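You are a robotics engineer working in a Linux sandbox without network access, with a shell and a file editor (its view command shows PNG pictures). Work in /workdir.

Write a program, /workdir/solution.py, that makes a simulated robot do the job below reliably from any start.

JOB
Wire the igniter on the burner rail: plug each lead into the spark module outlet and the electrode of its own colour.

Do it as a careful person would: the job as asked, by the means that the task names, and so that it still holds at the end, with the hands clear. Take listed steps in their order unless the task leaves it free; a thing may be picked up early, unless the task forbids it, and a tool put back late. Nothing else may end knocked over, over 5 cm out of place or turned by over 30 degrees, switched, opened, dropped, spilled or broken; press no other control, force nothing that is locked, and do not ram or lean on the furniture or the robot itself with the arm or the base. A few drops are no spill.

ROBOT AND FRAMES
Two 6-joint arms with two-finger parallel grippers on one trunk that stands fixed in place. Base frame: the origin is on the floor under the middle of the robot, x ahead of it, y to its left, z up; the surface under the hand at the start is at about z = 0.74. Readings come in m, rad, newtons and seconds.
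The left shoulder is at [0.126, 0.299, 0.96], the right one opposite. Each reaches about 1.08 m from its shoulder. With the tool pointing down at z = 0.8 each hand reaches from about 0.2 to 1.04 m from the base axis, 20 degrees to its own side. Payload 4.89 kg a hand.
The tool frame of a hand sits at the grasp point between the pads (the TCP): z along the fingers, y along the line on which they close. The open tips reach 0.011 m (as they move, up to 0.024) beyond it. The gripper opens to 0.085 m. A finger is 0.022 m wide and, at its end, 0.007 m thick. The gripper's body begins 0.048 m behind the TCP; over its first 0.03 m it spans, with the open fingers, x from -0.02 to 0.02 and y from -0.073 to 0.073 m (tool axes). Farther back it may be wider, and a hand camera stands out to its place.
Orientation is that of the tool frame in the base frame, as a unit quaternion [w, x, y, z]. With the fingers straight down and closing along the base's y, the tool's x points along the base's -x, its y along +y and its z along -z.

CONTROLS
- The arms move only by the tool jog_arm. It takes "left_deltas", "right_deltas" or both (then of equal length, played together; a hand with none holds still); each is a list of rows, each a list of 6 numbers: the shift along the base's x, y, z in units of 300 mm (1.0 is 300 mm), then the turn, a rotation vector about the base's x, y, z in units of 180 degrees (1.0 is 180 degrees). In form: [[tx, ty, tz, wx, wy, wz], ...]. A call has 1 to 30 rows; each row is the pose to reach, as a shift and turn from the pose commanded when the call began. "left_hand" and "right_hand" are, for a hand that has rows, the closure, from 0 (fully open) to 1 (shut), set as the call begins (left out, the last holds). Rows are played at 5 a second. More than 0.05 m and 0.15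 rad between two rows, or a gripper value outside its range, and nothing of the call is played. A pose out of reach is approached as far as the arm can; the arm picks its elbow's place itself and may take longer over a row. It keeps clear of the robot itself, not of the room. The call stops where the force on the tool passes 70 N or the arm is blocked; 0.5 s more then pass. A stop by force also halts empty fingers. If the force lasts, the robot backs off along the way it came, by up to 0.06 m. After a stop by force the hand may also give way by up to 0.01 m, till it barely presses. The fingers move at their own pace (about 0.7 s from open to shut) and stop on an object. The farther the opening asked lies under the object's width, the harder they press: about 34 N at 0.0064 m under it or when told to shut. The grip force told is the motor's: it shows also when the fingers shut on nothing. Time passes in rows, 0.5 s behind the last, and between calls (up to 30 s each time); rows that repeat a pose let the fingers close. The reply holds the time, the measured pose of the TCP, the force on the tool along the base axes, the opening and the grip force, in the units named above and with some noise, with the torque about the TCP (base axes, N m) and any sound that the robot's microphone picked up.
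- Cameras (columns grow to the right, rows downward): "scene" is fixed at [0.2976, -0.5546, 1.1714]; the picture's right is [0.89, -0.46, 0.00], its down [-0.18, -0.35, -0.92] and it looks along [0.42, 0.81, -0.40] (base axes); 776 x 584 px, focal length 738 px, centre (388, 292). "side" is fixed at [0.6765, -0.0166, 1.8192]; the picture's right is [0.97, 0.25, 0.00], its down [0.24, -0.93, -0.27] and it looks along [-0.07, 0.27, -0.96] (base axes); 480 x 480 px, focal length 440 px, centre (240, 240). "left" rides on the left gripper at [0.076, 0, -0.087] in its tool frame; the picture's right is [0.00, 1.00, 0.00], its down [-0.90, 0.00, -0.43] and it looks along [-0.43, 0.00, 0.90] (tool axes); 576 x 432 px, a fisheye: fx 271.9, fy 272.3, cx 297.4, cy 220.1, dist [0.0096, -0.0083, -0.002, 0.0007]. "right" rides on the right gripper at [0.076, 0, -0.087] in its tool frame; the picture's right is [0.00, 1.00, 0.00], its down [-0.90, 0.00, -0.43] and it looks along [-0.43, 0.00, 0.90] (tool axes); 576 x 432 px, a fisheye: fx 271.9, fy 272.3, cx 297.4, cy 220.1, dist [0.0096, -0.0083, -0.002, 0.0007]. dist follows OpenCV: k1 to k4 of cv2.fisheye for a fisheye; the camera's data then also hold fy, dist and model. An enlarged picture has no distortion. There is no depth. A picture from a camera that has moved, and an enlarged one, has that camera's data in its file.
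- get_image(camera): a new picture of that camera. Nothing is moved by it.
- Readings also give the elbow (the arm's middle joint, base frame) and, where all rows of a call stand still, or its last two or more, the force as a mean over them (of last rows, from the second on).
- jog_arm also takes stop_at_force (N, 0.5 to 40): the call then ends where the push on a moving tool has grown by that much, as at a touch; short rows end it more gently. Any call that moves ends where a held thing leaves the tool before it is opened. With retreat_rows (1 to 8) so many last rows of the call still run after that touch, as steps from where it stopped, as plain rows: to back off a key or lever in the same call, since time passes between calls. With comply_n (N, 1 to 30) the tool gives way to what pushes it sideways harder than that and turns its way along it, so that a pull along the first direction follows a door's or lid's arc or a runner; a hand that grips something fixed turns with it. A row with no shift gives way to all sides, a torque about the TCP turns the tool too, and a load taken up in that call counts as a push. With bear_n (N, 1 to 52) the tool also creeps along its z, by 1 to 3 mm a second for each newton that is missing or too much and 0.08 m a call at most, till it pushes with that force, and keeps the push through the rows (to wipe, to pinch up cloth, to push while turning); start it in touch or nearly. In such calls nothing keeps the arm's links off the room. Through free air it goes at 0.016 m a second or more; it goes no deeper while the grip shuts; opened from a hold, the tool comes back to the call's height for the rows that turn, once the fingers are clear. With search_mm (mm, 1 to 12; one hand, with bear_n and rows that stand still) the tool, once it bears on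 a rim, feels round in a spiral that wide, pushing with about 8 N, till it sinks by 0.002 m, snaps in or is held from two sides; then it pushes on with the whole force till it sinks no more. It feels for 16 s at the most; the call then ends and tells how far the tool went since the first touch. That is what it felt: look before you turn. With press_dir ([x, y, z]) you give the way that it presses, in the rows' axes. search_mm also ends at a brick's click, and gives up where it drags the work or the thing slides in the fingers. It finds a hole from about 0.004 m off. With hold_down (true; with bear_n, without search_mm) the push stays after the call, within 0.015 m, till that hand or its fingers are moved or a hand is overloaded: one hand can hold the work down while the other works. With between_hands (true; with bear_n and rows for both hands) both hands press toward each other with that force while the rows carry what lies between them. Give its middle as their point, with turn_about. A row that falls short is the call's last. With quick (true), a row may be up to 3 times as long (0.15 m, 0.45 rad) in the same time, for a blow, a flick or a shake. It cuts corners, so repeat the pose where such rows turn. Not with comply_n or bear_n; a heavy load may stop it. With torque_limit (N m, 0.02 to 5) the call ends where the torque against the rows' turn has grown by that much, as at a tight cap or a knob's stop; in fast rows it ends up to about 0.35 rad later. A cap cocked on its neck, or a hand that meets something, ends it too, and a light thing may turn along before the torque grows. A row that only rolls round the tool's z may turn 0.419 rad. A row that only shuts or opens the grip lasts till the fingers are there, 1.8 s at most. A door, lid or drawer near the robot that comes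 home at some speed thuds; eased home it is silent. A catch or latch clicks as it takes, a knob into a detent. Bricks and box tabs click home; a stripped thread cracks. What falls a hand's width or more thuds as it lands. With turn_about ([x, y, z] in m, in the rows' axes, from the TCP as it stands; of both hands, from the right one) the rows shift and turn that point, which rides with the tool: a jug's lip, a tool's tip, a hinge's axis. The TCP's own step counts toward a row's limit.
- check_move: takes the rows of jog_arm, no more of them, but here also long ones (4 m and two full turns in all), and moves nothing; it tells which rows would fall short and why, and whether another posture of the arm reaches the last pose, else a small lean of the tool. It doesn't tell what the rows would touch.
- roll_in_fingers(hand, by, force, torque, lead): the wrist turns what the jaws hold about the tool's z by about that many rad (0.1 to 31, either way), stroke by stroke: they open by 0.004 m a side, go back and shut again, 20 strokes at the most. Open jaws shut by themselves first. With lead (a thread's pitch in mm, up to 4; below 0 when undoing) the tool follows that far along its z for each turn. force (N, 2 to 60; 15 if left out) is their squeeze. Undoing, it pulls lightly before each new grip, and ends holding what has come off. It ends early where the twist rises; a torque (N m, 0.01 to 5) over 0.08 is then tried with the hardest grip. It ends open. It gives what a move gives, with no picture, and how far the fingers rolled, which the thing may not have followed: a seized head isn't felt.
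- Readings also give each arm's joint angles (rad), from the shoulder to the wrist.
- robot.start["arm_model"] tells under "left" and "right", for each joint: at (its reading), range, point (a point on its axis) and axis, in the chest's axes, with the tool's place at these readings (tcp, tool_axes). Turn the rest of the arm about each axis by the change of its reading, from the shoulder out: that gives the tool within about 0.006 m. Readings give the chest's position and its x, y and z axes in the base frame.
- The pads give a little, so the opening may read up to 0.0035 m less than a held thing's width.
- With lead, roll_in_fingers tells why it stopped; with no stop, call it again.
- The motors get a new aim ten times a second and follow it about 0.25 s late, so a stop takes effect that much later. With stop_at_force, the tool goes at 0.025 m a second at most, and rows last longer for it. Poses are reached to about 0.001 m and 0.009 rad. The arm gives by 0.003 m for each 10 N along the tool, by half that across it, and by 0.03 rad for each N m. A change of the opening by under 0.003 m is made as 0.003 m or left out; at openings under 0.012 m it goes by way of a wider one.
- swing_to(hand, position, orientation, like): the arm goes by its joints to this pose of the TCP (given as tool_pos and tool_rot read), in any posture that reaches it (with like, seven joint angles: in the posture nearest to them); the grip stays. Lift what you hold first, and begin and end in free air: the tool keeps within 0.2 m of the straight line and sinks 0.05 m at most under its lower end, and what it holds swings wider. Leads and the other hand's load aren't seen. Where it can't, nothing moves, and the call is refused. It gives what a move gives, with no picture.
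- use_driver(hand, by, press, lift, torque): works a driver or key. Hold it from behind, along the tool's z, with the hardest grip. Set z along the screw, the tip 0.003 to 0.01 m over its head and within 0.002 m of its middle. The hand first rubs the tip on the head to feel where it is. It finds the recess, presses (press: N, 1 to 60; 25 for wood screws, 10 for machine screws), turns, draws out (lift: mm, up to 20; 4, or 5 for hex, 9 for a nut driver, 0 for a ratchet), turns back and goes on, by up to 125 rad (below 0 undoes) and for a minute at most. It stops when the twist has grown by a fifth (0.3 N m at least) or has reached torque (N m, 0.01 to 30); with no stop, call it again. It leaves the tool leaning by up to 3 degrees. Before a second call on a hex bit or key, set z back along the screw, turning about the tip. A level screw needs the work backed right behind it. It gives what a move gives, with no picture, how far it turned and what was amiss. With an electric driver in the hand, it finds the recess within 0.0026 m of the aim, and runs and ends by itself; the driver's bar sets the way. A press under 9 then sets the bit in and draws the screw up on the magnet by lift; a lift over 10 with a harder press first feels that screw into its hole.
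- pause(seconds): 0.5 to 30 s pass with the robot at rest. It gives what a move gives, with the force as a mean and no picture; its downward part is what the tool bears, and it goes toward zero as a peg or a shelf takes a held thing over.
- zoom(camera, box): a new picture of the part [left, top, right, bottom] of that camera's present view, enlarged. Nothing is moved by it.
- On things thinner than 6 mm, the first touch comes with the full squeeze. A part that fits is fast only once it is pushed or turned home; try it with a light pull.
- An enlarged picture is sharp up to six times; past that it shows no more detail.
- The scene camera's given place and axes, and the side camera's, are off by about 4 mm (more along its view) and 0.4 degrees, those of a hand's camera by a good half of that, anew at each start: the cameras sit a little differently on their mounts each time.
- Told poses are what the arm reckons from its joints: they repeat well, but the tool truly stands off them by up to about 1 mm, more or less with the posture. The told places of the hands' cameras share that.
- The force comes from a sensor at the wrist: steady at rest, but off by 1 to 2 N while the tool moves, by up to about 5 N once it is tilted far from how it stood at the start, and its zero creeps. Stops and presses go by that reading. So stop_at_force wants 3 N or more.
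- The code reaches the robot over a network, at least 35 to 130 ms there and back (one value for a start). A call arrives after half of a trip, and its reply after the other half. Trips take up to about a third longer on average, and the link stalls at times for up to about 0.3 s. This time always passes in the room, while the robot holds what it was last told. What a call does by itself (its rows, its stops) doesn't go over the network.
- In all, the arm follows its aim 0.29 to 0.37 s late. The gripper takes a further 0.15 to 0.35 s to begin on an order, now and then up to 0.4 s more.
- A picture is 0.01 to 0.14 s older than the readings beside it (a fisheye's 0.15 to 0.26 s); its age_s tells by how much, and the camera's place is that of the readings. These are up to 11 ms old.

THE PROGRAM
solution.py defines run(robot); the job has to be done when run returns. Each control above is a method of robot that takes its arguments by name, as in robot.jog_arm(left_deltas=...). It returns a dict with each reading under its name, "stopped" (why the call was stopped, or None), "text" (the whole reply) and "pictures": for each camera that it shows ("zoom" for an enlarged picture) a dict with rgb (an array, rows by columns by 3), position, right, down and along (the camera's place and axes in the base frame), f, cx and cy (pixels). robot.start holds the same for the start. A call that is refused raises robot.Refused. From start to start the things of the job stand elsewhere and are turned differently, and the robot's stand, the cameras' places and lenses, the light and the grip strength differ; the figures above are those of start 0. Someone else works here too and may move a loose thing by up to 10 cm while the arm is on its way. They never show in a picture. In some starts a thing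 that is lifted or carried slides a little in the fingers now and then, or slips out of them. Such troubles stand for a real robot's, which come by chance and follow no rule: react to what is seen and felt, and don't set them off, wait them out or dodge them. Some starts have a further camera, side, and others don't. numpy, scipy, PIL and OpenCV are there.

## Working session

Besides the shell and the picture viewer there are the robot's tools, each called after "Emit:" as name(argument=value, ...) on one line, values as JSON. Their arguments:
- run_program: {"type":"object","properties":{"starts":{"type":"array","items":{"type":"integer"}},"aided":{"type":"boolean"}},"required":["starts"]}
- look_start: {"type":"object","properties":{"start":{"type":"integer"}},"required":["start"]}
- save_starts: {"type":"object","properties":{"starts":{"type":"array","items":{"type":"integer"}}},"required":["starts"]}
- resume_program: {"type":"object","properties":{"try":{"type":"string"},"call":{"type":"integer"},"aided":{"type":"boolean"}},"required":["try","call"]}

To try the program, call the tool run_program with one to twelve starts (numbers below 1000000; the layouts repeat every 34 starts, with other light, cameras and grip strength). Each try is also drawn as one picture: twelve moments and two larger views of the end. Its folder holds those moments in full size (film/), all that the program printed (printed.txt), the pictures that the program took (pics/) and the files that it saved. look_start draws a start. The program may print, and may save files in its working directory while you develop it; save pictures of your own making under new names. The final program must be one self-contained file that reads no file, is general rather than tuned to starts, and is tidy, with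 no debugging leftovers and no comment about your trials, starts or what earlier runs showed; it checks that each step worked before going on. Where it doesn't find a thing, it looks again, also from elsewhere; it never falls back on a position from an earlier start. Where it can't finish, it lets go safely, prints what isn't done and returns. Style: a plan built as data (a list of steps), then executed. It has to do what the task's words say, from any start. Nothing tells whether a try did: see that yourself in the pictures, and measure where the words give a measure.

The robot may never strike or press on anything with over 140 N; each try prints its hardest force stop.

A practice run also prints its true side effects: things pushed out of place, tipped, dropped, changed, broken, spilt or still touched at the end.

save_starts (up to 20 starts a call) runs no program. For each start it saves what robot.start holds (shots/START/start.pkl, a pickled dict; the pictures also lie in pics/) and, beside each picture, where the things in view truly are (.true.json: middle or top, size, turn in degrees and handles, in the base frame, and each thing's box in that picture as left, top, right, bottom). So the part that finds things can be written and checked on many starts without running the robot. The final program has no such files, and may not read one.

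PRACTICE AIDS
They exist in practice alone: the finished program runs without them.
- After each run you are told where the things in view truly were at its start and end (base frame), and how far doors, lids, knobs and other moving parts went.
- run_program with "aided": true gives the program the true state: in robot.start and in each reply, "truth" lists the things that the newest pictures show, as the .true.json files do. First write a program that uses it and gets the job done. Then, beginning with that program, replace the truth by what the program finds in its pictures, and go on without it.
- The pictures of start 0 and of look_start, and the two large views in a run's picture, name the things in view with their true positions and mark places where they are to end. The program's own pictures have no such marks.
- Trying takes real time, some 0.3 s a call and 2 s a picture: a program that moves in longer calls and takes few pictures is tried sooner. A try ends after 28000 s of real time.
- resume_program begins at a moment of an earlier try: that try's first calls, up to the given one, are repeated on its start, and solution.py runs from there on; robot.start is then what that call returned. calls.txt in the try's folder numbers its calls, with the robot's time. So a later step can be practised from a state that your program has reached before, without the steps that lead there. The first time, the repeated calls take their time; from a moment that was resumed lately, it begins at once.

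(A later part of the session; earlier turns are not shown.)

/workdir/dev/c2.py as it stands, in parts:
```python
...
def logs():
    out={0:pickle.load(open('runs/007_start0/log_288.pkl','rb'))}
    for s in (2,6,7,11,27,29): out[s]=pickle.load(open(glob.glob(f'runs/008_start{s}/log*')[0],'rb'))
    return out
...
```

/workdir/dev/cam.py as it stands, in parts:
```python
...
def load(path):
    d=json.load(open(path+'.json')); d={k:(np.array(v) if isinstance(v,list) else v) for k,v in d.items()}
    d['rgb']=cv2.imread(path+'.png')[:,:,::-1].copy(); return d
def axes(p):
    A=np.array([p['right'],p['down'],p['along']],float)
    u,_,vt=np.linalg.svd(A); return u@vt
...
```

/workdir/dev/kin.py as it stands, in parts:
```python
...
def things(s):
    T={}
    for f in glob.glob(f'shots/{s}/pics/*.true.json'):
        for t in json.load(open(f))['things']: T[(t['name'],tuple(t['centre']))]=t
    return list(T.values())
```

View /workdir/m1.png

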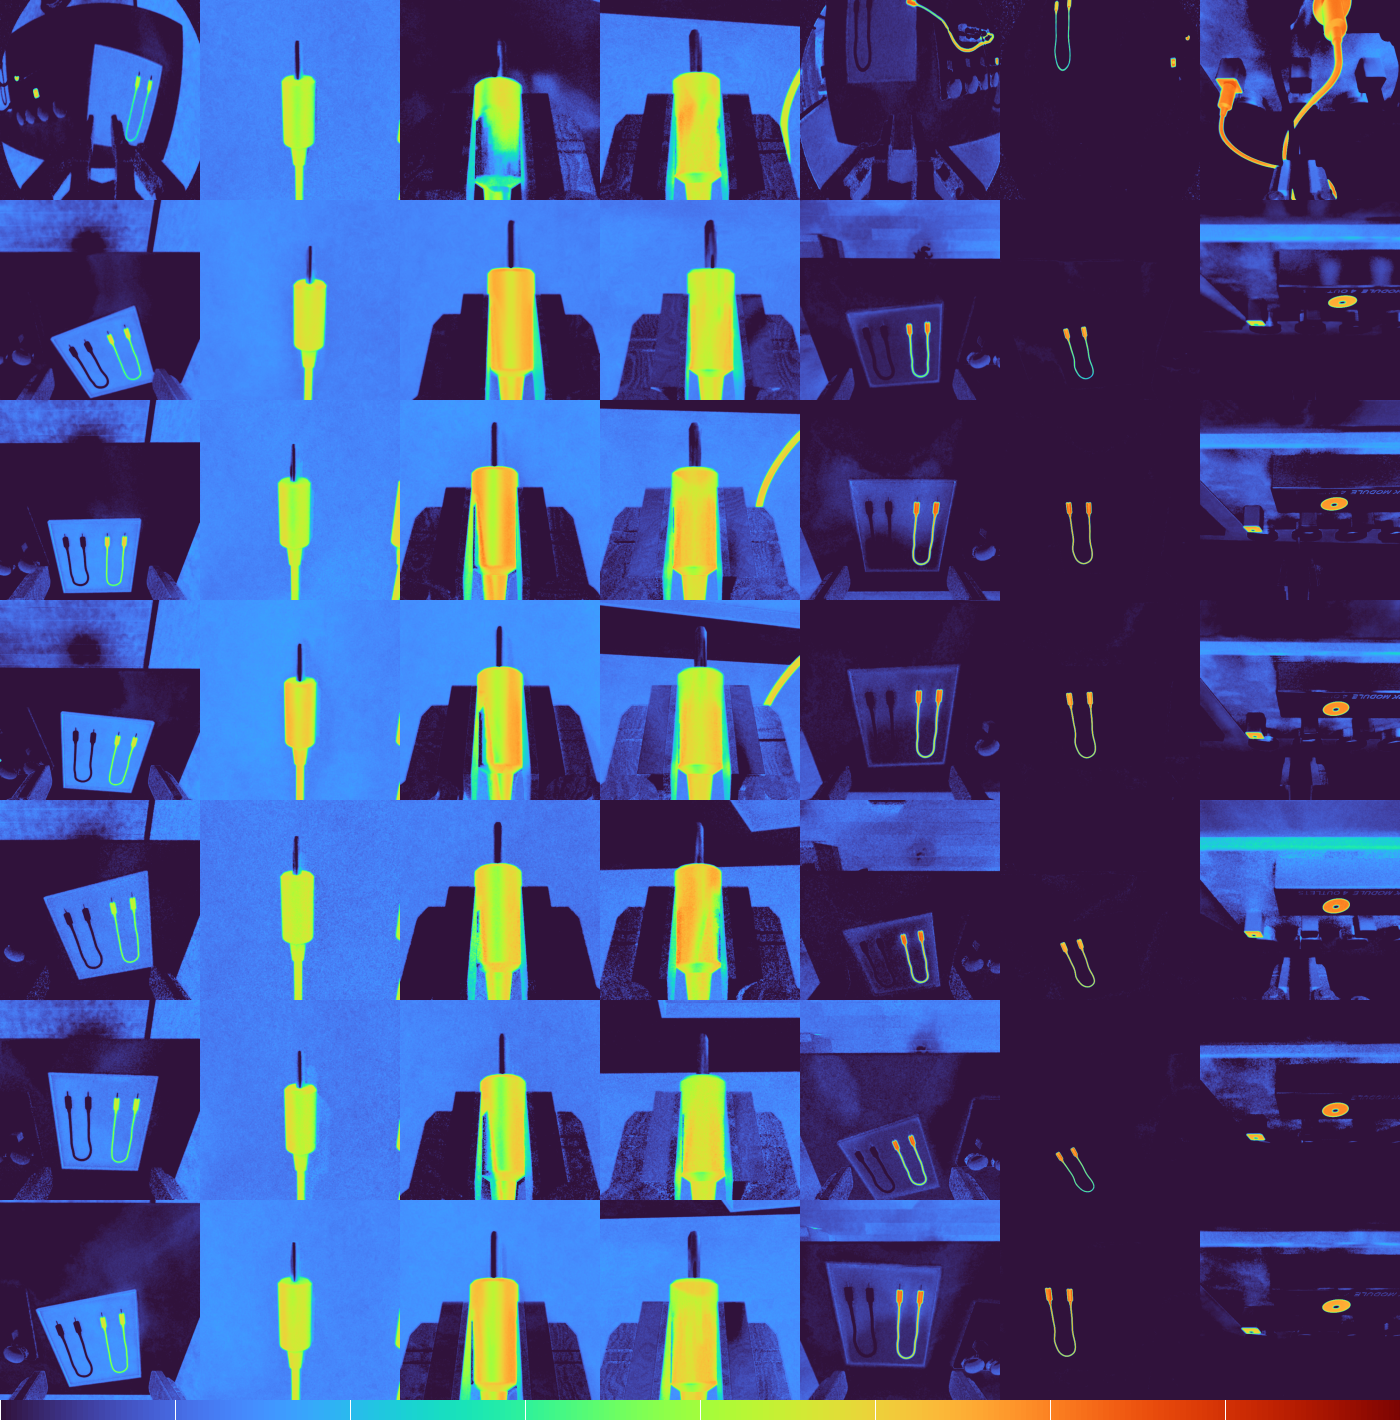

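```bash
cd /workdir; mkdir -p src; cat > src/a_head.py <<'E'
"""Wire the igniter: plug each lead into the outlet and the electrode of its colour.

The left hand does the work and looks with its own camera. A lying plug is taken with the
fingers leaning back over its cord, so that a quarter turn of the wrist stands it on its pin.
"""
from dataclasses import dataclass
from itertools import permutations

import cv2
import numpy as np
from scipy import ndimage
from scipy.optimize import least_squares
from scipy.spatial.transform import Rotation

COLOURS = ("red", "green", "blue", "yellow")
UP = np.array([0.0, 0.0, 1.0])
TABLE_HEIGHT = 0.74

# The rail in its own axes: x from the outlets to the burners, z up from the sockets' mouths.
SOCKET_HEIGHT = 0.0525
SOCKETS = np.array([[-0.0665, 0.034 * k, 0.0] for k in (-1.5, -0.5, 0.5, 1.5)]
                   + [[0.006, 0.076 * k, 0.0] for k in (-1.5, -0.5, 0.5, 1.5)])
ROWS = {"outlet": (0, 1, 2, 3), "electrode": (4, 5, 6, 7)}
HOLE_RADIUS = 0.003
TRAY_SIZE, TRAY_RIM, TRAY_FLOOR = (0.24, 0.27), 0.014, 0.004

# A plug's outline as (distance behind the body's front face, radius) for its three parts.
PIN_LENGTH, BODY_LENGTH, BODY_RADIUS = 0.015, 0.027, 0.0065
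PIN = ((-0.015, 0.0008), (-0.0135, 0.0018), (0.0, 0.0018))
BODY = ((0.0, 0.0057), (0.0008, 0.0065), (0.026, 0.0065), (0.028, 0.0033))
SLEEVE = ((0.028, 0.0033), (0.035, 0.0024))
COLOURED = 0.29


def unit(v):
    return v / np.maximum(np.linalg.norm(v, axis=-1, keepdims=True), 1e-12)


def turn(vector):
    return Rotation.from_rotvec(vector).as_matrix()


def yawed(angle):
    return turn([0.0, 0.0, angle])


def heading(angle):
    return np.array([np.cos(angle), np.sin(angle), 0.0])


def wrapped(angle):
    return (angle + np.pi) % (2 * np.pi) - np.pi


def grid(*axes):
    return np.stack(np.meshgrid(*axes, indexing="ij"), -1)


E
cat > src/b_picture.py <<'E'
# ---------------------------------------------------------------- pictures

def table_white(rgb):
    """The camera's colour cast, from the bright and nearly grey pixels."""
    pixels = rgb.reshape(-1, 3).astype(float)
    top = pixels.max(1)
    grey = (top - pixels.min(1) < 0.35 * top) & (top < 250) & (top > 0.55 * np.percentile(top, 95))
    if grey.sum() < 200:
        return np.ones(3)
    return np.median(pixels[grey] / pixels[grey].mean(1, keepdims=True), axis=0)


class Picture:
    """A white-balanced picture with its camera model."""

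    def __init__(self, data, white=None):
        white = table_white(data["rgb"]) if white is None else white
        self.rgb = cv2.GaussianBlur(data["rgb"].astype(np.float32), (0, 0), 0.7) / white.astype(np.float32)
        self.position = np.array(data["position"], float)
        u, _, vt = np.linalg.svd(np.array([data["right"], data["down"], data["along"]], float))
        self.axes = u @ vt
        self.focal = np.array([data["f"], data.get("fy", data["f"])], float)
        self.centre = np.array([data["cx"], data["cy"]], float) - 0.5
        self.dist = np.array(data["dist"], float) if data.get("model") == "fisheye" else None
        self.maps = {}

    def remount(self, tool_axes, error):
        """Correct the camera's place by a shift and a turn, given in the tool's axes."""
        self.position = self.position + tool_axes @ error[:3]
        self.axes = self.axes @ turn(tool_axes @ error[3:]).T
        return self

    def bend(self, angle):
        return 1 + angle ** 2 * np.polyval(self.dist[::-1], angle ** 2)

    def project(self, points):
        local = (np.asarray(points) - self.position) @ self.axes.T
        if self.dist is None:
            scale = 1 / np.maximum(local[..., 2], 1e-4)
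        else:
            off_axis = np.maximum(np.hypot(local[..., 0], local[..., 1]), 1e-9)
            angle = np.minimum(np.arctan2(off_axis, local[..., 2]), 1.6)
            scale = angle * self.bend(angle) / off_axis
        return self.centre + self.focal * local[..., :2] * scale[..., None]

    def rays(self, pixels):
        flat = (np.asarray(pixels, float) - self.centre) / self.focal
        if self.dist is not None:
            bent = np.maximum(np.linalg.norm(flat, axis=-1, keepdims=True), 1e-9)
            angle = bent
            for _ in range(5):
                angle = bent / self.bend(angle)
            flat = flat * np.tan(np.minimum(angle, 1.5)) / bent
        return unit(np.concatenate([flat, np.ones_like(flat[..., :1])], -1)) @ self.axes

    def at_height(self, pixels, z):
        rays = self.rays(pixels)
        return self.position + rays * ((z - self.position[2]) / np.minimum(rays[..., 2:], -1e-3))

    def shows(self, points, margin=0):
        pixels = self.project(points)
        return np.all((pixels >= margin) & (pixels <= np.array(self.rgb.shape[1::-1]) - 1 - margin), axis=-1)

    def strength(self, colour):
        """How much each pixel has of a colour, whatever its shading: about 0.5 on a plug."""
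        if colour not in self.maps:
            r, g, b = cv2.split(self.rgb)
            excess = {"red": lambda: r - np.maximum(g, b) - 0.6 * np.abs(g - b),
                      "green": lambda: 1.4 * (g - np.maximum(r, b)),
                      "blue": lambda: b - 0.5 * (r + g) - 0.8 * np.maximum(r - g, 0),
                      "yellow": lambda: np.minimum(1.5 * g - b - 0.5 * r, r - b - 2 * np.maximum(g - r, 0))}
            self.maps[colour] = np.maximum(excess[colour]() / (self.rgb.max(2) + 12), 0)
        return self.maps[colour]

    def sample(self, image, points):
        return read(image, self.project(points))


def read(image, pixels):
    """An image's values at pixel places, 0 outside it."""
    if image.ndim == 3:
        return np.stack([read(image[..., k], pixels) for k in range(image.shape[2])], -1)
    return ndimage.map_coordinates(image, [pixels[..., 1], pixels[..., 0]], order=1)


def ground(z, step):
    """A level grid of points over all that the arms can reach."""
    return grid(np.arange(0.2, 1.25, step), np.arange(-0.7, 1.3, step), [z])[:, :, 0]


E
cat > src/c_rail.py <<'E'
# ---------------------------------------------------------------- finding the rail, table and trays

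@dataclass
class Rail:
    origin: np.ndarray
    yaw: float

    def to_base(self, points):
        return self.origin + np.asarray(points) @ yawed(self.yaw).T

    @property
    def sockets(self):
        return self.to_base(SOCKETS)


def find_rail(picture, z):
    """The rail's rough pose, from the pattern of the sockets' coloured patches."""
    step = 0.0015
    points = ground(z, step)
    pixels = picture.project(points)
    patches = []
    for colour in COLOURS:
        mask = ndimage.binary_fill_holes(read(picture.strength(colour), pixels) > 0.22)
        mask = cv2.morphologyEx(mask.astype(np.uint8), cv2.MORPH_OPEN, np.ones((5, 5), np.uint8))
        _, _, stats, middles = cv2.connectedComponentsWithStats(mask)
        for (_, _, width, height, area), (column, row) in zip(stats[1:], middles[1:]):
            if area * step ** 2 > 1.2e-4 and max(width, height) * step < 0.045:
                patches.append(complex(*points[0, 0, :2]) + step * complex(row, column))
    patches, layout = np.array(patches), SOCKETS[:, 0] + 1j * SOCKETS[:, 1]
    best, rail = 3.2, None
    for first, second in permutations(patches, 2):
        for a, b in permutations(layout, 2):
            if a.imag < b.imag and abs(abs(second - first) - abs(b - a)) < 0.008:
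                spin = np.exp(1j * np.angle((second - first) / (b - a)))
                misses = np.abs((first + spin * (layout - a))[:, None] - patches).min(1)
                votes = np.clip(1.2 - misses / 0.01, 0, 1).sum()
                if votes > best:
                    origin = (first + second - spin * (a + b)) / 2
                    best, rail = votes, Rail(np.array([origin.real, origin.imag, z]), float(np.angle(spin)))
    return rail


def socket_colours(pictures, rail):
    """Which socket of each row has which colour."""
    ring = np.array([0.007 * heading(a) for a in np.linspace(0, 2 * np.pi, 12, endpoint=False)])
    seen = {colour: sum(p.sample(p.strength(colour), rail.sockets[:, None] + ring).mean(1) for p in pictures)
            / len(pictures) for colour in COLOURS}
    found = {}
    for row, members in ROWS.items():
        order = max(permutations(members), key=lambda o: sum(seen[c][k] for c, k in zip(COLOURS, o)))
        found.update({(c, row): k for c, k in zip(COLOURS, order) if seen[c][k] > 0.1})
    return found


def find_holes(picture, rail, colours, reach):
    """The pixels of the open holes that show within reach of where the rail's pose puts them."""
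    step, half = 0.0003, 24
    span = np.arange(-half, half + 1) * step
    pattern = np.clip((np.hypot(*np.meshgrid(span, span)) - HOLE_RADIUS) / 0.001 + 0.5, 0, 1).astype(np.float32)
    count = half + int(reach / step)
    span = np.arange(-count, count + 1) * step
    holes = {}
    for (colour, _), index in colours.items():
        if not picture.shows(rail.sockets[index], 12):
            continue
        patch = picture.sample(picture.strength(colour), rail.to_base(SOCKETS[index] + grid(span, span, [0])[:, :, 0]))
        match = cv2.matchTemplate(patch, pattern, cv2.TM_CCOEFF_NORMED)
        row, column = np.unravel_index(match.argmax(), match.shape)
        window = patch[row:row + 2 * half + 1, column:column + 2 * half + 1]
        if match[row, column] > 0.7 and np.median(window) > 0.15 and 0 < min(row, column) \
                and max(row, column) < len(match) - 1:
            row, column = ndimage.center_of_mass(np.maximum(match - match[row, column] + 0.08, 0))
            shift = np.array([row + half - count, column + half - count, 0]) * step
            holes[index] = picture.project(rail.to_base(SOCKETS[index] + shift))
    return holes


def fit_rail_and_mount(views, rail):
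    """The rail's pose and the error of the camera's mount that together explain all holes seen.

    A view is (picture, tool axes, holes). Also returns the misses, in metres.
    """
    def misses(x):
        sockets = Rail(x[:3], x[3]).sockets
        found = []
        for picture, tool_axes, holes in views:
            rays = picture.rays(list(holes.values())) @ turn(tool_axes @ x[7:]).T
            found.append(np.cross(sockets[list(holes)] - picture.position - tool_axes @ x[4:7], rays))
        return np.concatenate(found)

    def errors(x):
        return np.r_[misses(x).ravel() / 0.0005, x[4:7] / 0.003, x[7:] / 0.004]

    x = least_squares(errors, np.r_[rail.origin, rail.yaw, np.zeros(6)], loss="soft_l1", x_scale=0.001).x
    return Rail(x[:3], x[3]), x[4:], np.linalg.norm(misses(x), axis=1)


def shifted_rail(picture, rail, holes):
    """The rail's pose moved over the table so as to fit the holes of one picture."""
    seen = picture.at_height(list(holes.values()), rail.origin[2])

    def errors(x):
        moved = Rail(rail.origin + [x[0], x[1], 0], rail.yaw + x[2])
        return np.r_[(moved.sockets[list(holes)] - seen)[:, :2].ravel() / 0.0005, x[2] / 0.02]

    x = least_squares(errors, np.zeros(3), loss="soft_l1", x_scale=0.001).x
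    return Rail(rail.origin + [x[0], x[1], 0], rail.yaw + x[2])


E
cat > dev/t_rail.py <<'E'
import sys,glob,pickle,time; sys.path.insert(0,'dev')
exec(''.join(open(f).read() for f in sorted(glob.glob('src/[abc]_*.py'))))
from c2 import logs
from kin import things
if 1:
  for s in range(34):
    st=pickle.load(open(f'shots/{s}/start.pkl','rb')); T=[t for t in things(s) if t['name']=='burner rail']; o=[]
    for c,d in st['pictures'].items():
        t0=time.time(); r=find_rail(Picture(d),0.7925)
        o.append(c+':'+('-' if r is None else '(%.3f %.3f %.0f)'%(*r.origin[:2],np.degrees(r.yaw))))
    print(s,T[0]['centre'][:2]+[T[0]['yaw']+90] if T else '',*o)
res={k:[] for k in range(8)}
for s,log in logs().items():
    w=table_white(log[0]['pic']['rgb']); rail=find_rail(Picture(log[0]['pic'],w),0.7925)
    V=[(Picture(e['pic'],w),e['tool'][1]) for e in log if e['tag']=='rail']
    cols=socket_colours([p for p,_ in V],rail)
    views=[(p,R,find_holes(p,rail,cols,0.009)) for p,R in V]
    rail,err,miss=fit_rail_and_mount(views,rail)
    T=[t for t in log[0]['truth'] if t['name']=='burner rail'][0] if isinstance(log[0]['truth'],list) else [t for t in log[0]['truth']['things'] if t['name']=='burner rail'][0]
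    print(s,len(cols),[len(v[2]) for v in views],rail.origin.round(4),'%.1f'%np.degrees(rail.yaw),T['centre'][:2],T['yaw']+90,(err*1000).round(1),'miss %.2f %.2f'%(np.median(miss)*1000,miss.max()*1000))
    for p,R,h in views:
        p.remount(R,err)
        for k,uv in h.items(): res[k].append((p.at_height(uv,rail.origin[2])-rail.origin)@yawed(rail.yaw))
for k in res: print(k,(np.mean(res[k],0)*1000).round(2),(np.std(res[k],0)*1000).round(2))
E
time python3 dev/t_rail.py
```

```text
0 [0.726, 0.288, 10.0] scene:(0.727 0.291 10) right:(0.727 0.290 10) left:(0.729 0.284 10) side:(0.733 0.291 11)
1 [0.67, 0.389, -7.0] scene:(0.668 0.391 -6) right:(0.671 0.392 -7) left:(0.671 0.392 -7) side:(0.680 0.387 -6)
2 [0.687, 0.377, -1.0] scene:(0.685 0.355 -1) right:(0.688 0.376 -1) left:(0.689 0.379 -1) side:(0.689 0.378 -1)
3  scene:(0.720 0.408 0) right:(0.713 0.394 1) left:(0.714 0.320 -0) side:(0.720 0.401 1)
4 [0.693, 0.404, -2.0] scene:(0.694 0.381 -2) right:(0.690 0.389 -2) left:(0.699 0.406 -2) side:-
5  scene:(0.702 0.381 -2) right:(0.702 0.382 -1) left:(0.702 0.375 -1) side:(0.700 0.374 -0)
6 [0.744, 0.295, 6.0] scene:(0.750 0.289 6) right:(0.746 0.292 6) left:(0.746 0.294 6) side:(0.751 0.304 6)
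7 [0.718, 0.342, 10.0] scene:(0.716 0.339 10) right:(0.718 0.338 9) left:(0.718 0.342 10) side:(0.715 0.345 10)
8 [0.668, 0.384, 6.0] scene:(0.682 0.396 5) right:(0.667 0.384 6) left:(0.669 0.385 5) side:(0.666 0.385 6)
9 [0.702, 0.347, 7.0] scene:(0.703 0.351 7) right:(0.700 0.347 7) left:(0.706 0.352 7) side:(0.704 0.353 7)
10 [0.75, 0.384, 3.0] scene:(0.745 0.390 2) right:(0.747 0.378 2) left:(0.750 0.380 2) side:(0.752 0.386 3)
11  scene:(0.669 0.393 -6) right:(0.677 0.397 -5) left:(0.680 0.395 -6) side:(0.685 0.400 -5)
12 [0.671, 0.388, -6.0] scene:(0.671 0.393 -7) right:(0.670 0.382 -7) left:(0.678 0.383 -6) side:(0.674 0.385 -6)
13 [0.696, 0.33, -1.0] scene:(0.699 0.320 -0) right:(0.698 0.325 -1) left:(0.706 0.327 -2) side:(0.699 0.324 -1)
14 [0.671, 0.394, -4.0] scene:(0.664 0.399 -4) right:(0.675 0.394 -4) left:(0.672 0.393 -4) side:(0.677 0.391 -5)
15 [0.679, 0.386, -5.0] scene:(0.681 0.386 -5) right:(0.682 0.383 -5) left:(0.686 0.383 -5) side:(0.683 0.383 -5)
16 [0.693, 0.283, -2.0] scene:(0.689 0.276 -2) right:(0.692 0.280 -2) left:(0.692 0.287 -2) side:(0.693 0.288 -2)
17 [0.742, 0.3, 1.0] scene:(0.748 0.293 0) right:(0.743 0.295 1) left:(0.739 0.300 0) side:-
18 [0.69, 0.384, -1.0] scene:(0.689 0.373 -1) right:(0.697 0.385 -1) left:(0.693 0.384 -0) side:(0.688 0.380 -1)
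19 [0.669, 0.383, 6.0] scene:(0.664 0.389 6) right:(0.670 0.387 6) left:(0.670 0.381 6) side:(0.670 0.388 6)
20 [0.751, 0.374, 1.0] scene:(0.745 0.378 -0) right:(0.754 0.376 1) left:(0.752 0.374 1) side:(0.750 0.382 0)
21  scene:(0.707 0.403 10) right:(0.707 0.390 10) left:(0.705 0.391 10) side:(0.673 -0.063 -92)
22  scene:(0.756 0.355 1) right:(0.755 0.333 1) left:(0.761 0.335 1) side:(0.759 0.340 1)
23 [0.73, 0.339, 5.0] scene:(0.732 0.333 3) right:(0.730 0.343 4) left:(0.733 0.339 4) side:(0.729 0.335 4)
24 [0.728, 0.294, -7.0] scene:(0.729 0.289 -7) right:(0.728 0.289 -7) left:(0.729 0.294 -7) side:(0.728 0.294 -7)
25 [0.709, 0.384, 2.0] scene:(0.711 0.378 3) right:(0.714 0.388 2) left:(0.715 0.383 2) side:(0.708 0.384 3)
26 [0.693, 0.382, -3.0] scene:(0.688 0.382 -4) right:(0.694 0.389 -3) left:(0.698 0.384 -3) side:(0.693 0.385 -3)
27 [0.707, 0.405, -2.0] scene:(0.707 0.405 -1) right:- left:(0.710 0.407 -2) side:(0.708 0.405 -1)
28 [0.692, 0.351, 4.0] scene:(0.693 0.350 4) right:(0.691 0.348 5) left:(0.691 0.351 4) side:(0.694 0.348 4)
29 [0.74, 0.298, -5.0] scene:(0.743 0.299 -5) right:(0.740 0.300 -6) left:(0.746 0.295 -6) side:(0.735 0.300 -5)
30 [0.714, 0.338, 6.0] scene:(0.721 0.338 6) right:(0.714 0.337 6) left:(0.722 0.340 6) side:(0.711 0.349 6)
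31 [0.682, 0.288, 3.0] scene:(0.688 0.304 3) right:(0.683 0.288 3) left:(0.680 0.289 3) side:(0.682 0.287 3)
32 [0.714, 0.4, -2.0] scene:(0.719 0.409 -2) right:(0.713 0.395 -2) left:(0.713 0.397 -2) side:(0.718 0.403 -2)
33 [0.693, 0.383, 2.0] scene:(0.694 0.384 1) right:(0.697 0.381 2) left:(0.694 0.387 2) side:(0.702 0.386 2)
0 8 [7, 8, 8, 8] [0.7267 0.2878 0.7928] 10.4 [0.726, 0.288] 10.0 [ 0.2  0.6  1.7 -0.5  0.2 -0.1] miss 0.21 0.56
2 8 [7, 8, 8, 8] [0.6886 0.3769 0.7921] -1.1 [0.687, 0.377] -1.0 [ 1.9 -2.9 -0.6  2.5 -1.  -0.5] miss 0.21 0.49
6 8 [7, 8, 8, 8] [0.7451 0.2956 0.7928] 6.2 [0.744, 0.295] 6.0 [ 0.5  1.7 -2.1 -0.9  0.9  0.4] miss 0.22 0.36
7 8 [7, 8, 8, 8] [0.719  0.3432 0.7929] 9.5 [0.718, 0.342] 10.0 [ 0.3  0.5 -2.8 -0.6  1.4  1.2] miss 0.24 0.57
11 8 [8, 8, 8, 8] [0.6827 0.397  0.7922] -5.1 [0.683, 0.396] -5.0 [-1.3  0.5  0.4  0.4 -0.3  0.5] miss 0.23 0.60
27 8 [7, 8, 8, 8] [0.7084 0.4059 0.7924] -1.5 [0.707, 0.405] -2.0 [ 1.9 -0.6 -2.4  3.4  3.6 -0.6] miss 0.25 0.57
29 8 [8, 8, 8, 8] [0.7403 0.2977 0.7921] -5.1 [0.74, 0.298] -5.0 [ 0.8  1.5  5.  -0.3  0.2 -0.9] miss 0.27 0.56
0 [-66.3  -51.09   0.  ] [0.11 0.15 0.  ]
1 [-66.29 -17.04   0.  ] [0.11 0.14 0.  ]
2 [-66.29  17.04   0.  ] [0.11 0.11 0.  ]
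3 [-66.28  51.11   0.  ] [0.12 0.12 0.  ]
4 [   5.81 -114.15    0.  ] [0.13 0.23 0.  ]
5 [  5.81 -38.05   0.  ] [0.12 0.15 0.  ]
6 [ 5.78 38.05  0.  ] [0.16 0.14 0.  ]
7 [  5.81 114.16   0.  ] [0.17 0.2  0.  ]
real	0m51.192s
user	0m48.726s
sys	0m2.714s
```

```bash
cd /workdir; python3 - <<'E'
s=open('src/a_head.py').read()
s=s.replace("[[-0.0665, 0.034","[[-0.065, 0.034").replace("[[0.006, 0.076","[[0.007, 0.076")
open('src/a_head.py','w').write(s)
s=open('src/c_rail.py').read()
s=s.replace('''"""The rail's rough pose, from the pattern of the sockets' coloured patches."""''','''"""How many sockets' coloured patches fit the rail's pattern, and the rail's rough pose."""''')
s=s.replace("best, rail = 3.2, None","best, rail = 0.0, None").replace("""float(np.angle(spin)))
    return rail""","""float(np.angle(spin)))
    return best, rail""")
s+='''def find_table(picture, z):
    """The lowest and the highest corner of as much of the table's top as shows."""
    points = ground(z, 0.004)
    rgb = picture.sample(picture.rgb, points)
    top = rgb.max(2)
    grey = (top - rgb.min(2) < 0.2 * top) & (top > 0.5 * np.percentile(picture.rgb.max(2), 95))
    labels, count = ndimage.label(ndimage.binary_opening(grey, np.ones((5, 5))))
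    if count == 0:
        return None
    seen = points[labels == 1 + np.bincount(labels.ravel())[1:].argmax()][:, :2]
    return np.percentile(seen, [0.2, 99.8], axis=0)


@dataclass
class Tray:
    middle: np.ndarray
    yaw: float
    size: np.ndarray


def find_trays(picture, z, table):
    """The trays that show whole: brown rectangles on the table."""
    step = 0.0015
    points = ground(z + TRAY_RIM, step)
    r, g, b = np.moveaxis(picture.sample(picture.rgb, points), -1, 0)
    brown = (r - b > 0.24 * (r + 12)) & np.all((points[..., :2] > table[0] + 0.006) & (points[..., :2] < table[1]), -1)
    brown = cv2.morphologyEx(brown.astype(np.uint8), cv2.MORPH_CLOSE, np.ones((3, 3), np.uint8))
    brown = cv2.morphologyEx(ndimage.binary_fill_holes(brown).astype(np.uint8), cv2.MORPH_OPEN,
                             cv2.getStructuringElement(cv2.MORPH_ELLIPSE, (13, 13)))
    trays = []
    for outline in cv2.findContours(brown, cv2.RETR_EXTERNAL, cv2.CHAIN_APPROX_NONE)[0]:
        edge = points[outline[:, 0, 1], outline[:, 0, 0], :2].astype(np.float32)
        middle, size, angle = cv2.minAreaRect(edge)
        if np.abs(np.sort(size) - TRAY_SIZE).max() < 0.025:
            size = np.array(TRAY_SIZE if size[0] < size[1] else TRAY_SIZE[::-1])
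            trays.append(Tray(np.r_[middle, z], np.radians(angle), size))
    return trays


'''
open('src/c_rail.py','w').write(s)
s=open('src/b_picture.py').read()
old=s[s.index("    def strength(self"):s.index("    def sample(self")]
new='''    def strength(self, colour):
        """How much each pixel has of a colour, whatever its shading: about 0.5 on a plug."""
        if colour not in self.maps:
            self.maps[colour] = excess(self.rgb, colour) / (self.rgb.max(2) + 12)
        return self.maps[colour]

'''
s=s.replace(old,new).replace("class Picture:",'''def excess(rgb, colour):
    """By how much a colour stands out in pixels."""
    r, g, b = np.moveaxis(rgb, -1, 0)
    if colour == "red":
        amount = r - np.maximum(g, b) - 0.6 * np.abs(g - b)
    elif colour == "green":
        amount = 1.4 * (g - np.maximum(r, b))
    elif colour == "blue":
        amount = b - 0.5 * (r + g) - 0.8 * np.maximum(r - g, 0)
    else:
        amount = np.minimum(1.5 * g - b - 0.5 * r, r - b - 2 * np.maximum(g - r, 0))
    return np.maximum(amount, 0)


class Picture:''')
open('src/b_picture.py','w').write(s)
E
cat > src/d_plug.py <<'E'
# ---------------------------------------------------------------- finding plugs

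@dataclass
class Plug:
    """The middle of the body's front face, and the direction from the pin to the cord."""
    front: np.ndarray
    axis: np.ndarray

    def at(self, distance):
        return self.front + np.multiply.outer(distance, self.axis)

    @property
    def tip(self):
        return self.at(-PIN_LENGTH)

    @property
    def middle(self):
        return self.at(BODY_LENGTH / 2)

    def moved(self, change):
        axis = turn(change[3:]) @ self.axis
        return Plug(self.middle + change[:3] - axis * BODY_LENGTH / 2, axis)


def plug_patches(picture, colour, z):
    """Rays through the patches of a colour that are as thick as a plug at about that height."""
    depth = cv2.distanceTransform((picture.strength(colour) > COLOURED).astype(np.uint8), cv2.DIST_L2, 5)
    rows, columns = np.nonzero(depth > 1.5)
    distance = np.linalg.norm(picture.at_height(np.c_[columns, rows], z) - picture.position, axis=1)
    thick = np.zeros(depth.shape, np.uint8)
    thick[rows, columns] = (depth[rows, columns] * distance / picture.focal[0] > 0.0042) & (distance < 0.8)
    _, _, stats, middles = cv2.connectedComponentsWithStats(thick)
    return [picture.rays(middle) for middle, area in zip(middles[1:], stats[1:, 4]) if area > 5]


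def likeness(picture, colour, fronts, axes):
    """How well plugs at these poses match the picture: 1 where colour fills them and nothing else."""
    inside = [(s, t) for s in (0.002, 0.008, 0.014, 0.02, 0.025) for t in (-0.0045, 0, 0.0045)]
    inside += [(s, 0) for s in (0.03, 0.032, 0.034, 0.037, 0.04)]
    outside = [(s, t) for s in (0.002, 0.014, 0.025) for t in (-0.009, 0.009)]
    outside += [(s, t) for s in (0.034, 0.038) for t in (-0.0058, 0.0058)]
    outside += [(s, t) for s in (-0.007, -0.011) for t in (-0.003, 0, 0.003)]
    along, aside = np.array(inside + outside).T[..., None]
    fronts, axes = fronts[..., None, :], axes[..., None, :]
    points = fronts + along * axes + aside * unit(np.cross(axes, fronts - picture.position))
    filled = np.clip((picture.sample(picture.strength(colour), points) - COLOURED) / 0.14 + 0.5, 0, 1)
    return filled[..., :len(inside)].mean(-1) - filled[..., len(inside):].mean(-1)


def best_plug(pictures, colour, middles, rises):
    """Of all plugs about these middles, turned any way, the one most like the pictures."""
    way, rise = np.moveaxis(grid(np.radians(np.arange(0, 360, 7.5)), np.radians(rises)).reshape(-1, 2), -1, 0)
    axes = np.c_[np.cos(way) * np.cos(rise), np.sin(way) * np.cos(rise), np.sin(rise)]
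    fronts = np.reshape(middles, (-1, 1, 1, 3)) - axes * np.array([0.011, 0.0135, 0.016])[:, None, None]
    axes = np.broadcast_to(axes, fronts.shape).reshape(-1, 3)
    fronts = fronts.reshape(-1, 3)
    scores = np.mean([likeness(picture, colour, fronts, axes) for picture in pictures], axis=0)
    return scores.max(), Plug(fronts[scores.argmax()], axes[scores.argmax()])


def outline(picture, plug):
    """Points on the outline of a plug's body and sleeve, with the outward directions in the picture."""
    first = unit(np.cross(plug.axis, plug.front - picture.position))
    angles = np.linspace(0, 2 * np.pi, 72, endpoint=False)[:, None]
    circle = np.cos(angles) * first + np.sin(angles) * np.cross(plug.axis, first)
    parts = []
    for part in (BODY, SLEEVE, PIN):
        points = np.concatenate([plug.at(s) + radius * circle for s, radius in part])
        points = points[cv2.convexHull(picture.project(points).astype(np.float32), returnPoints=False).ravel()]
        parts.append(np.r_[points, points[:1]])
    hulls = [picture.project(points).astype(np.float32) for points in parts]
    spacing = 0.0007 * picture.focal[0] / np.linalg.norm(plug.middle - picture.position)
    found = []
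    for k in (0, 1):
        run = np.r_[0, np.cumsum(np.linalg.norm(np.diff(hulls[k], axis=0), axis=1))]
        for length in np.arange(0.5 * spacing, run[-1], spacing):
            i = np.searchsorted(run, length) - 1
            point = parts[k][i] + (parts[k][i + 1] - parts[k][i]) * (length - run[i]) / (run[i + 1] - run[i])
            dx, dy = unit(hulls[k][i + 1] - hulls[k][i])
            pixel = tuple(map(float, picture.project(point)))
            hidden = any(cv2.pointPolygonTest(hulls[j], pixel, True) > -spacing for j in range(3) if j != k)
            if not hidden and (point - plug.front) @ plug.axis < SLEEVE[-1][0] - 0.001:
                found.append(np.r_[point, dy, -dx])
    return np.array(found)[:, :3], np.array(found)[:, 3:]


def edges(picture, colour, plug, reach, held):
    """Outline points of a plug, each with the normal of a plane through the camera and the true edge."""
    points, outward = outline(picture, plug)
    if held:
        along = (points - plug.front) @ plug.axis
        free = (along < 0.004) | (along > 0.0255)
        points, outward = points[free], outward[free]
    scale = picture.focal[0] / np.linalg.norm(plug.middle - picture.position)
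    steps = np.arange(-reach * scale - 3, reach * scale + 3.01, 0.5)
    pixels = picture.project(points)
    rgb = read(picture.rgb, pixels[:, None] + steps[:, None] * outward[:, None])
    amount = excess(rgb, colour)
    strength = amount / (rgb.max(2) + 12)
    fall = -ndimage.gaussian_filter1d(amount, 2.0, axis=1, order=1, mode="nearest")
    within = ndimage.shift(strength, (0, 6), order=0, mode="nearest")
    beyond = ndimage.shift(strength, (0, -6), order=0, mode="nearest")
    fall = np.maximum(fall, 0) * np.clip((within - beyond) / 0.15, 0, 1) * (within > COLOURED)
    peak = (fall * np.exp(-0.5 * (steps / steps[-1]) ** 2)).argmax(1)
    near = fall * (np.abs(np.arange(len(steps)) - peak[:, None]) <= 3)
    seen = near.sum(1) > 1.5
    pixels = (pixels + outward * (near @ steps / np.maximum(near.sum(1), 1e-9))[:, None])[seen]
    tangent = outward[seen] @ [[0, 1], [-1, 0]]
    return points[seen], unit(np.cross(picture.rays(pixels), picture.rays(pixels + tangent))), len(points)


def fit_plug(pictures, colour, plug, held=False, doubt=(0.01, 0.5)):
    """Fit a plug to its outlines. Returns it and the least share of an outline that it explains.

    doubt is how far (m, rad) the given pose may be off.
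    """
    start = plug
    for reach in (0.003, 0.003, 0.0015, 0.001, 0.0006, 0.0006):
        seen = [edges(picture, colour, plug, reach, held) for picture in pictures]
        for _ in range(1):
            points, normals = (np.concatenate([s[k] for s in seen]) for k in (0, 1))
            gaps = [np.sum((s[0] - picture.position) * s[1], 1) for s, picture in zip(seen, pictures)]
            slopes = np.c_[normals, np.cross(points - plug.middle, normals)]
            prior = 1 / np.repeat(doubt, 3)
            drift = np.r_[plug.middle - start.middle, np.cross(start.axis, plug.axis)]
            change = np.zeros(6)
            for _ in range(6):
                misses = np.concatenate(gaps) + slopes @ change
                weights = 1 / 0.0003 / np.sqrt(1 + (misses / (reach / 4)) ** 2)
                change = np.linalg.lstsq(np.r_[slopes * weights[:, None], np.diag(prior)],
                                         -np.r_[np.concatenate(gaps) * weights, drift * prior], rcond=None)[0]
        plug = plug.moved(change)
    return plug, min(np.sum(np.abs(gap) < 0.0004) / s[2] for gap, s in zip(gaps, seen))


E
cat > dev/t_plug.py <<'E'
import sys,glob,pickle,time; sys.path.insert(0,'dev')
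exec(''.join(open(f).read() for f in sorted(glob.glob('src/[abcd]_*.py'))))
from c2 import logs
def TT(e): return e['truth'] if isinstance(e['truth'],list) else e['truth']['things']
def draw(p,plug,col,held=False):
    im=np.clip(p.rgb,0,255).astype(np.uint8)[:,:,::-1].copy(); im=np.clip(im*1.4,0,255).astype(np.uint8)
    pts,o=outline(p,plug)
    for uv in p.project(np.r_[pts,[plug.tip]]): cv2.circle(im,(int(uv[0]*16),int(uv[1]*16)),16,(255,0,255),-1,cv2.LINE_AA,4)
    c=p.project(plug.at(0.01)).astype(int); r=int(0.029*p.focal[0]/np.linalg.norm(plug.middle-p.position))
    im=np.pad(im,((400,400),(400,400),(0,0)))[400+c[1]-r:400+c[1]+r,400+c[0]-r//2:400+c[0]+r//2]
    return cv2.resize(im,(200,400))
def calib(log):
    w=table_white(log[0]['pic']['rgb']); _,rail=find_rail(Picture(log[0]['pic'],w),0.7925)
    V=[(Picture(e['pic'],w),e['tool'][1]) for e in log if e['tag']=='rail']
    cols=socket_colours([p for p,_ in V],rail)
    rail,err,miss=fit_rail_and_mount([(p,R,find_holes(p,rail,cols,0.009)) for p,R in V],rail)
    return rail,cols,(lambda e: Picture(e['pic'],w).remount(e['tool'][1],err))
if __name__=='__main__':
  ims=[]
  for s,log in logs().items():
    rail,cols,P=calib(log); z=rail.origin[2]-SOCKET_HEIGHT
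    tb=[find_table(P(e),z) for e in log[:12] if e['tag']=='overview' or e['tag'].startswith('tray ')]
    table=np.array([np.min([t[0] for t in tb],0),np.max([t[1] for t in tb],0)]); print(s,'table',table.ravel().round(3))
    for e in log:
        if e['tag'].startswith('trayz'): print('   tray',[(t.middle[:2].round(4),round(np.degrees(t.yaw)%90,1)) for t in find_trays(P(e),z,table)],[(t['centre'][:2],t['yaw']%90) for t in TT(e) if 'tray' in t['name']], [len(plug_patches(P(e),c,z+0.01)) for c in COLOURS])
    for i,e in enumerate(log):
        if not e['tag'].startswith('plug2'): continue
        col=e['tag'].split()[1]; p1,p2=P(log[i-1]),P(e)
        r=min(plug_patches(p1,col,z+0.01),key=lambda r:np.linalg.norm(p1.project(p1.position+r)-288))
        mids=p1.position+r*((z+np.arange(0.005,0.06,0.004)-p1.position[2])/r[2])[:,None]
        sc,pl=best_plug([p1,p2] if s else [p1],col,mids,np.arange(-20,91,10))
        pl,q=fit_plug([p1,p2],col,pl)
        t=min([t for t in TT(e) if t['name']==col+' plug'],key=lambda t:np.linalg.norm(t['centre']-pl.middle))
        print('  ',col,'score %.2f q %.2f'%(sc,q),'err',((pl.at(0.01)-t['centre'])*1000).round(1),'yaw %.1f rise %.1f'%(np.degrees(np.arctan2(pl.axis[1],pl.axis[0])),np.degrees(np.arcsin(pl.axis[2]))),t['yaw']+90,90-t['tilt'])
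        if s in(6,11): ims+=[draw(p1,pl,col),draw(p2,pl,col)]
        p0,R0=log[i+1]['tool']; loc=Plug(R0.T@(pl.front-p0),R0.T@pl.axis); 
        for j in (1,2):
            e=log[i+j]; p=P(e); tp,R=e['tool']; g=Plug(tp+R@loc.front,R@loc.axis)
            h,q=fit_plug([p],col,g,held=True)
            t=min([t for t in TT(e) if t['name']==col+' plug'],key=lambda t:np.linalg.norm(t['centre']-h.middle))
            print('       held q %.2f'%q,'err',((h.at(0.01)-t['centre'])*1000).round(1),'tilt %.1f prior %.1f true'%(np.degrees(np.arccos(h.axis[2])),np.degrees(np.arccos(g.axis[2]))),t['tilt'],'shift',(R.T@(h.middle-g.middle)*1000).round(1))
            if j==2 and s in(6,11) or (j==2 and s==0 and i>25): ims.append(draw(p,h,col))
  cv2.imwrite('m1.png',np.hstack(ims[:10]))
E
time python3 dev/t_plug.py
```

```text
0 table [ 0.485 -0.312  1.024  0.884]
   blue score 1.00 q 0.46 err [-1.1 -1.1 -0.7] yaw -9.4 rise 4.8 -10.0 0
       held q 0.71 err [-1.3 -0.7 -0.5] tilt 84.3 prior 85.2 true 90 shift [ 1.1  0.3 -0.7]
       held q 0.75 err [ 0.6 -0.9 -0.5] tilt 5.4 prior 4.7 true 1 shift [ 0.7  0.2 -0.9]
   blue score 1.00 q 0.64 err [-0.2 -0.7 -1.2] yaw -78.4 rise 22.5 -88.0 18
       held q 0.70 err [ 0.3  0.1 -0. ] tilt 69.0 prior 67.5 true 75 shift [ 0.2  0.4 -1.1]
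       held q 0.67 err [-0.  -0.3 -0.7] tilt 2.8 prior 4.6 true 4 shift [ 0.4 -0.2  0.1]
   yellow score 1.00 q 0.47 err [-1.5 -0.5 -0.3] yaw -9.6 rise 5.6 -10.0 0
       held q 0.72 err [-2.7 -0.5 -3.7] tilt 92.3 prior 84.4 true 90 shift [-1.9 -0.1  3.6]
       held q 0.79 err [ 0.1 -0.7 -1. ] tilt 5.4 prior 5.5 true 2 shift [-0.1 -0.5 -0.3]
   yellow score 0.96 q 0.94 err [-0.2 -0.1 -2.3] yaw -84.2 rise 33.6 265.0 34
       held q 0.69 err [0.3 0.7 0.1] tilt 50.4 prior 56.4 true 56 shift [ 1.7  0.6 -2.3]
       held q 0.69 err [-0.3 -0.5 -0.5] tilt 3.5 prior 0.8 true 2 shift [ 1.6 -0.4 -2. ]
   red score 1.00 q 0.47 err [-0.7 -1.   0.4] yaw 0.2 rise 3.3 0.0 0
       held q 0.75 err [-0.5 -0.3  0.4] tilt 84.8 prior 86.7 true 90 shift [ 0.7 -0.3 -1. ]
       held q 0.77 err [ 0.  -0.7 -0.5] tilt 4.8 prior 3.5 true 1 shift [ 0.4 -0.2 -0.2]
   red score 1.00 q 0.84 err [-0.1 -1.4  0.1] yaw 65.4 rise 21.9 71.0 19
       held q 0.83 err [ 0.2 -1.7  1. ] tilt 66.4 prior 68.1 true 72 shift [ 1.4 -0.8 -0.3]
       held q 0.83 err [ 0.1 -1.1 -0.1] tilt 3.8 prior 3.1 true 1 shift [-0.1 -1.2 -0.6]
   green score 1.00 q 0.45 err [-0.5 -0.2  0.2] yaw 0.5 rise 4.9 0.0 0
       held q 0.78 err [-0.6 -1.1  1.1] tilt 83.2 prior 85.1 true 90 shift [ 0.8 -1.  -0.7]
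       held q 0.77 err [ 0.2 -0.4 -0.5] tilt 5.4 prior 4.8 true 1 shift [-0.4 -0.8 -0. ]
   green score 1.00 q 0.94 err [-0.  -0.7 -1.2] yaw 73.6 rise 35.7 36.0 34
       held q 0.66 err [ 0.5 -1.8 -0.3] tilt 53.4 prior 54.3 true 58 shift [ 1.2 -0.8 -0.7]
       held q 0.75 err [ 0.  -0.8 -0.5] tilt 1.2 prior 2.2 true 5 shift [-0.5 -1.4 -0.5]
2 table [ 0.38  -0.212  1.028  0.988]
   tray [(array([0.7433, 0.0402]), np.float64(6.3))] [([0.745, 0.042], 6.0)] [2, 2, 1, 0]
   tray [(array([0.7882, 0.7269]), np.float64(22.1))] [([0.791, 0.729], 22.0)] [1, 0, 2, 2]
   yellow score 1.00 q 0.95 err [-0.4 -0.8 -1.1] yaw 21.9 rise 2.1 22.0 0
       held q 0.92 err [-0.1 -1.5  0.1] tilt 86.1 prior 87.9 true 90 shift [ 0.8 -0.8 -1.1]
       held q 0.96 err [ 1.  -0.2 -1.1] tilt 3.4 prior 1.8 true 1 shift [ 0.2 -0.2  1. ]
6 table [ 0.465 -0.304  1.02   0.884]
   tray [(array([ 0.7805, -0.0302]), np.float64(0.0))] [([0.782, -0.031], 0.0)] [2, 2, 1, 0]
   tray [(array([0.806 , 0.6077]), np.float64(0.8))] [([0.809, 0.607], 1.0)] [1, 0, 2, 2]
   yellow score 1.00 q 1.00 err [-1.   0.3 -0.2] yaw 0.9 rise 3.5 1.0 0
       held q 0.84 err [-1.   0.9  0.4] tilt 84.0 prior 86.5 true 90 shift [ 1.2  0.6 -1.3]
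       held q 0.90 err [-1.9  0.2 -0.3] tilt 16.5 prior 3.6 true 1 shift [ 0.9  0.5 -2.6]
7 table [ 0.46  -0.26   1.024  0.936]
   tray [(array([0.7521, 0.0231]), np.float64(2.5))] [([0.753, 0.023], 3.0)] [2, 2, 1, 0]
   tray [(array([0.7498, 0.6662]), np.float64(83.7))] [([0.752, 0.666], 84.0)] [1, 0, 2, 2]
   yellow score 1.00 q 1.00 err [-1.2  1.2  0.1] yaw -6.3 rise 3.9 -6.0 0
       held q 0.85 err [-1.1  1.9  1.4] tilt 82.8 prior 86.1 true 90 shift [ 1.7  0.7 -1.8]
       held q 0.94 err [-2.4  0.9 -0.3] tilt 10.0 prior 3.7 true 1 shift [ 0.9  1.  -2.5]
11 table [ 0.508 -0.204  1.02   0.988]
   tray [(array([0.7494, 0.0654]), np.float64(12.8))] [([0.753, 0.065], 13.0)] [2, 2, 1, 0]
   tray [(array([0.7219, 0.7462]), np.float64(13.4))] [([0.723, 0.746], 13.0)] [1, 0, 2, 2]
   yellow score 1.00 q 0.63 err [-2.2 -0.  -0.6] yaw 13.1 rise 2.8 13.0 0
       held q 0.72 err [-1.9  0.   3.1] tilt 59.5 prior 87.2 true 90 shift [ 4.6 -0.1 -4.4]
       held q 0.94 err [-1.9 -0.1 -0.6] tilt 8.8 prior 3.1 true 1 shift [ 1.  -0.4 -2. ]
27 table [ 0.384 -0.204  1.024  0.988]
   tray [(array([0.808 , 0.0544]), np.float64(19.4))] [([0.809, 0.054], 19.0)] [2, 2, 1, 0]
   tray [(array([0.7093, 0.7388]), np.float64(88.4))] [([0.709, 0.737], 88.0)] [1, 0, 2, 2]
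   yellow score 1.00 q 0.94 err [-0.8  0.3  1.3] yaw -1.7 rise -1.5 -2.0 0
       held q 0.76 err [-3.5  1.3 -7.9] tilt 96.1 prior 91.5 true 90 shift [-4.7  1.   8.7]
       held q 0.81 err [-0.1  0.3 -1.2] tilt 7.5 prior 1.5 true 1 shift [-0.6  0.3  0. ]
29 table [ 0.404 -0.308  1.02   0.888]
   tray [(array([ 0.6836, -0.0635]), np.float64(87.7))] [([0.684, -0.063], 88.0)] [2, 2, 1, 0]
   tray [(array([0.8096, 0.6212]), np.float64(11.2))] [([0.812, 0.621], 11.0)] [1, 0, 2, 2]
   yellow score 1.00 q 0.95 err [-1.9 -1.   1. ] yaw 10.9 rise -7.1 11.0 0
       held q 0.63 err [-2.1 -1.4 -0.1] tilt 87.1 prior 97.1 true 90 shift [-0.2 -0.4  0.5]
       held q 0.65 err [-0.  -1.  -1.4] tilt 3.1 prior 7.5 true 1 shift [-1.3 -0.4 -0.3]
real	0m12.875s
user	0m12.202s
sys	0m0.803s
```

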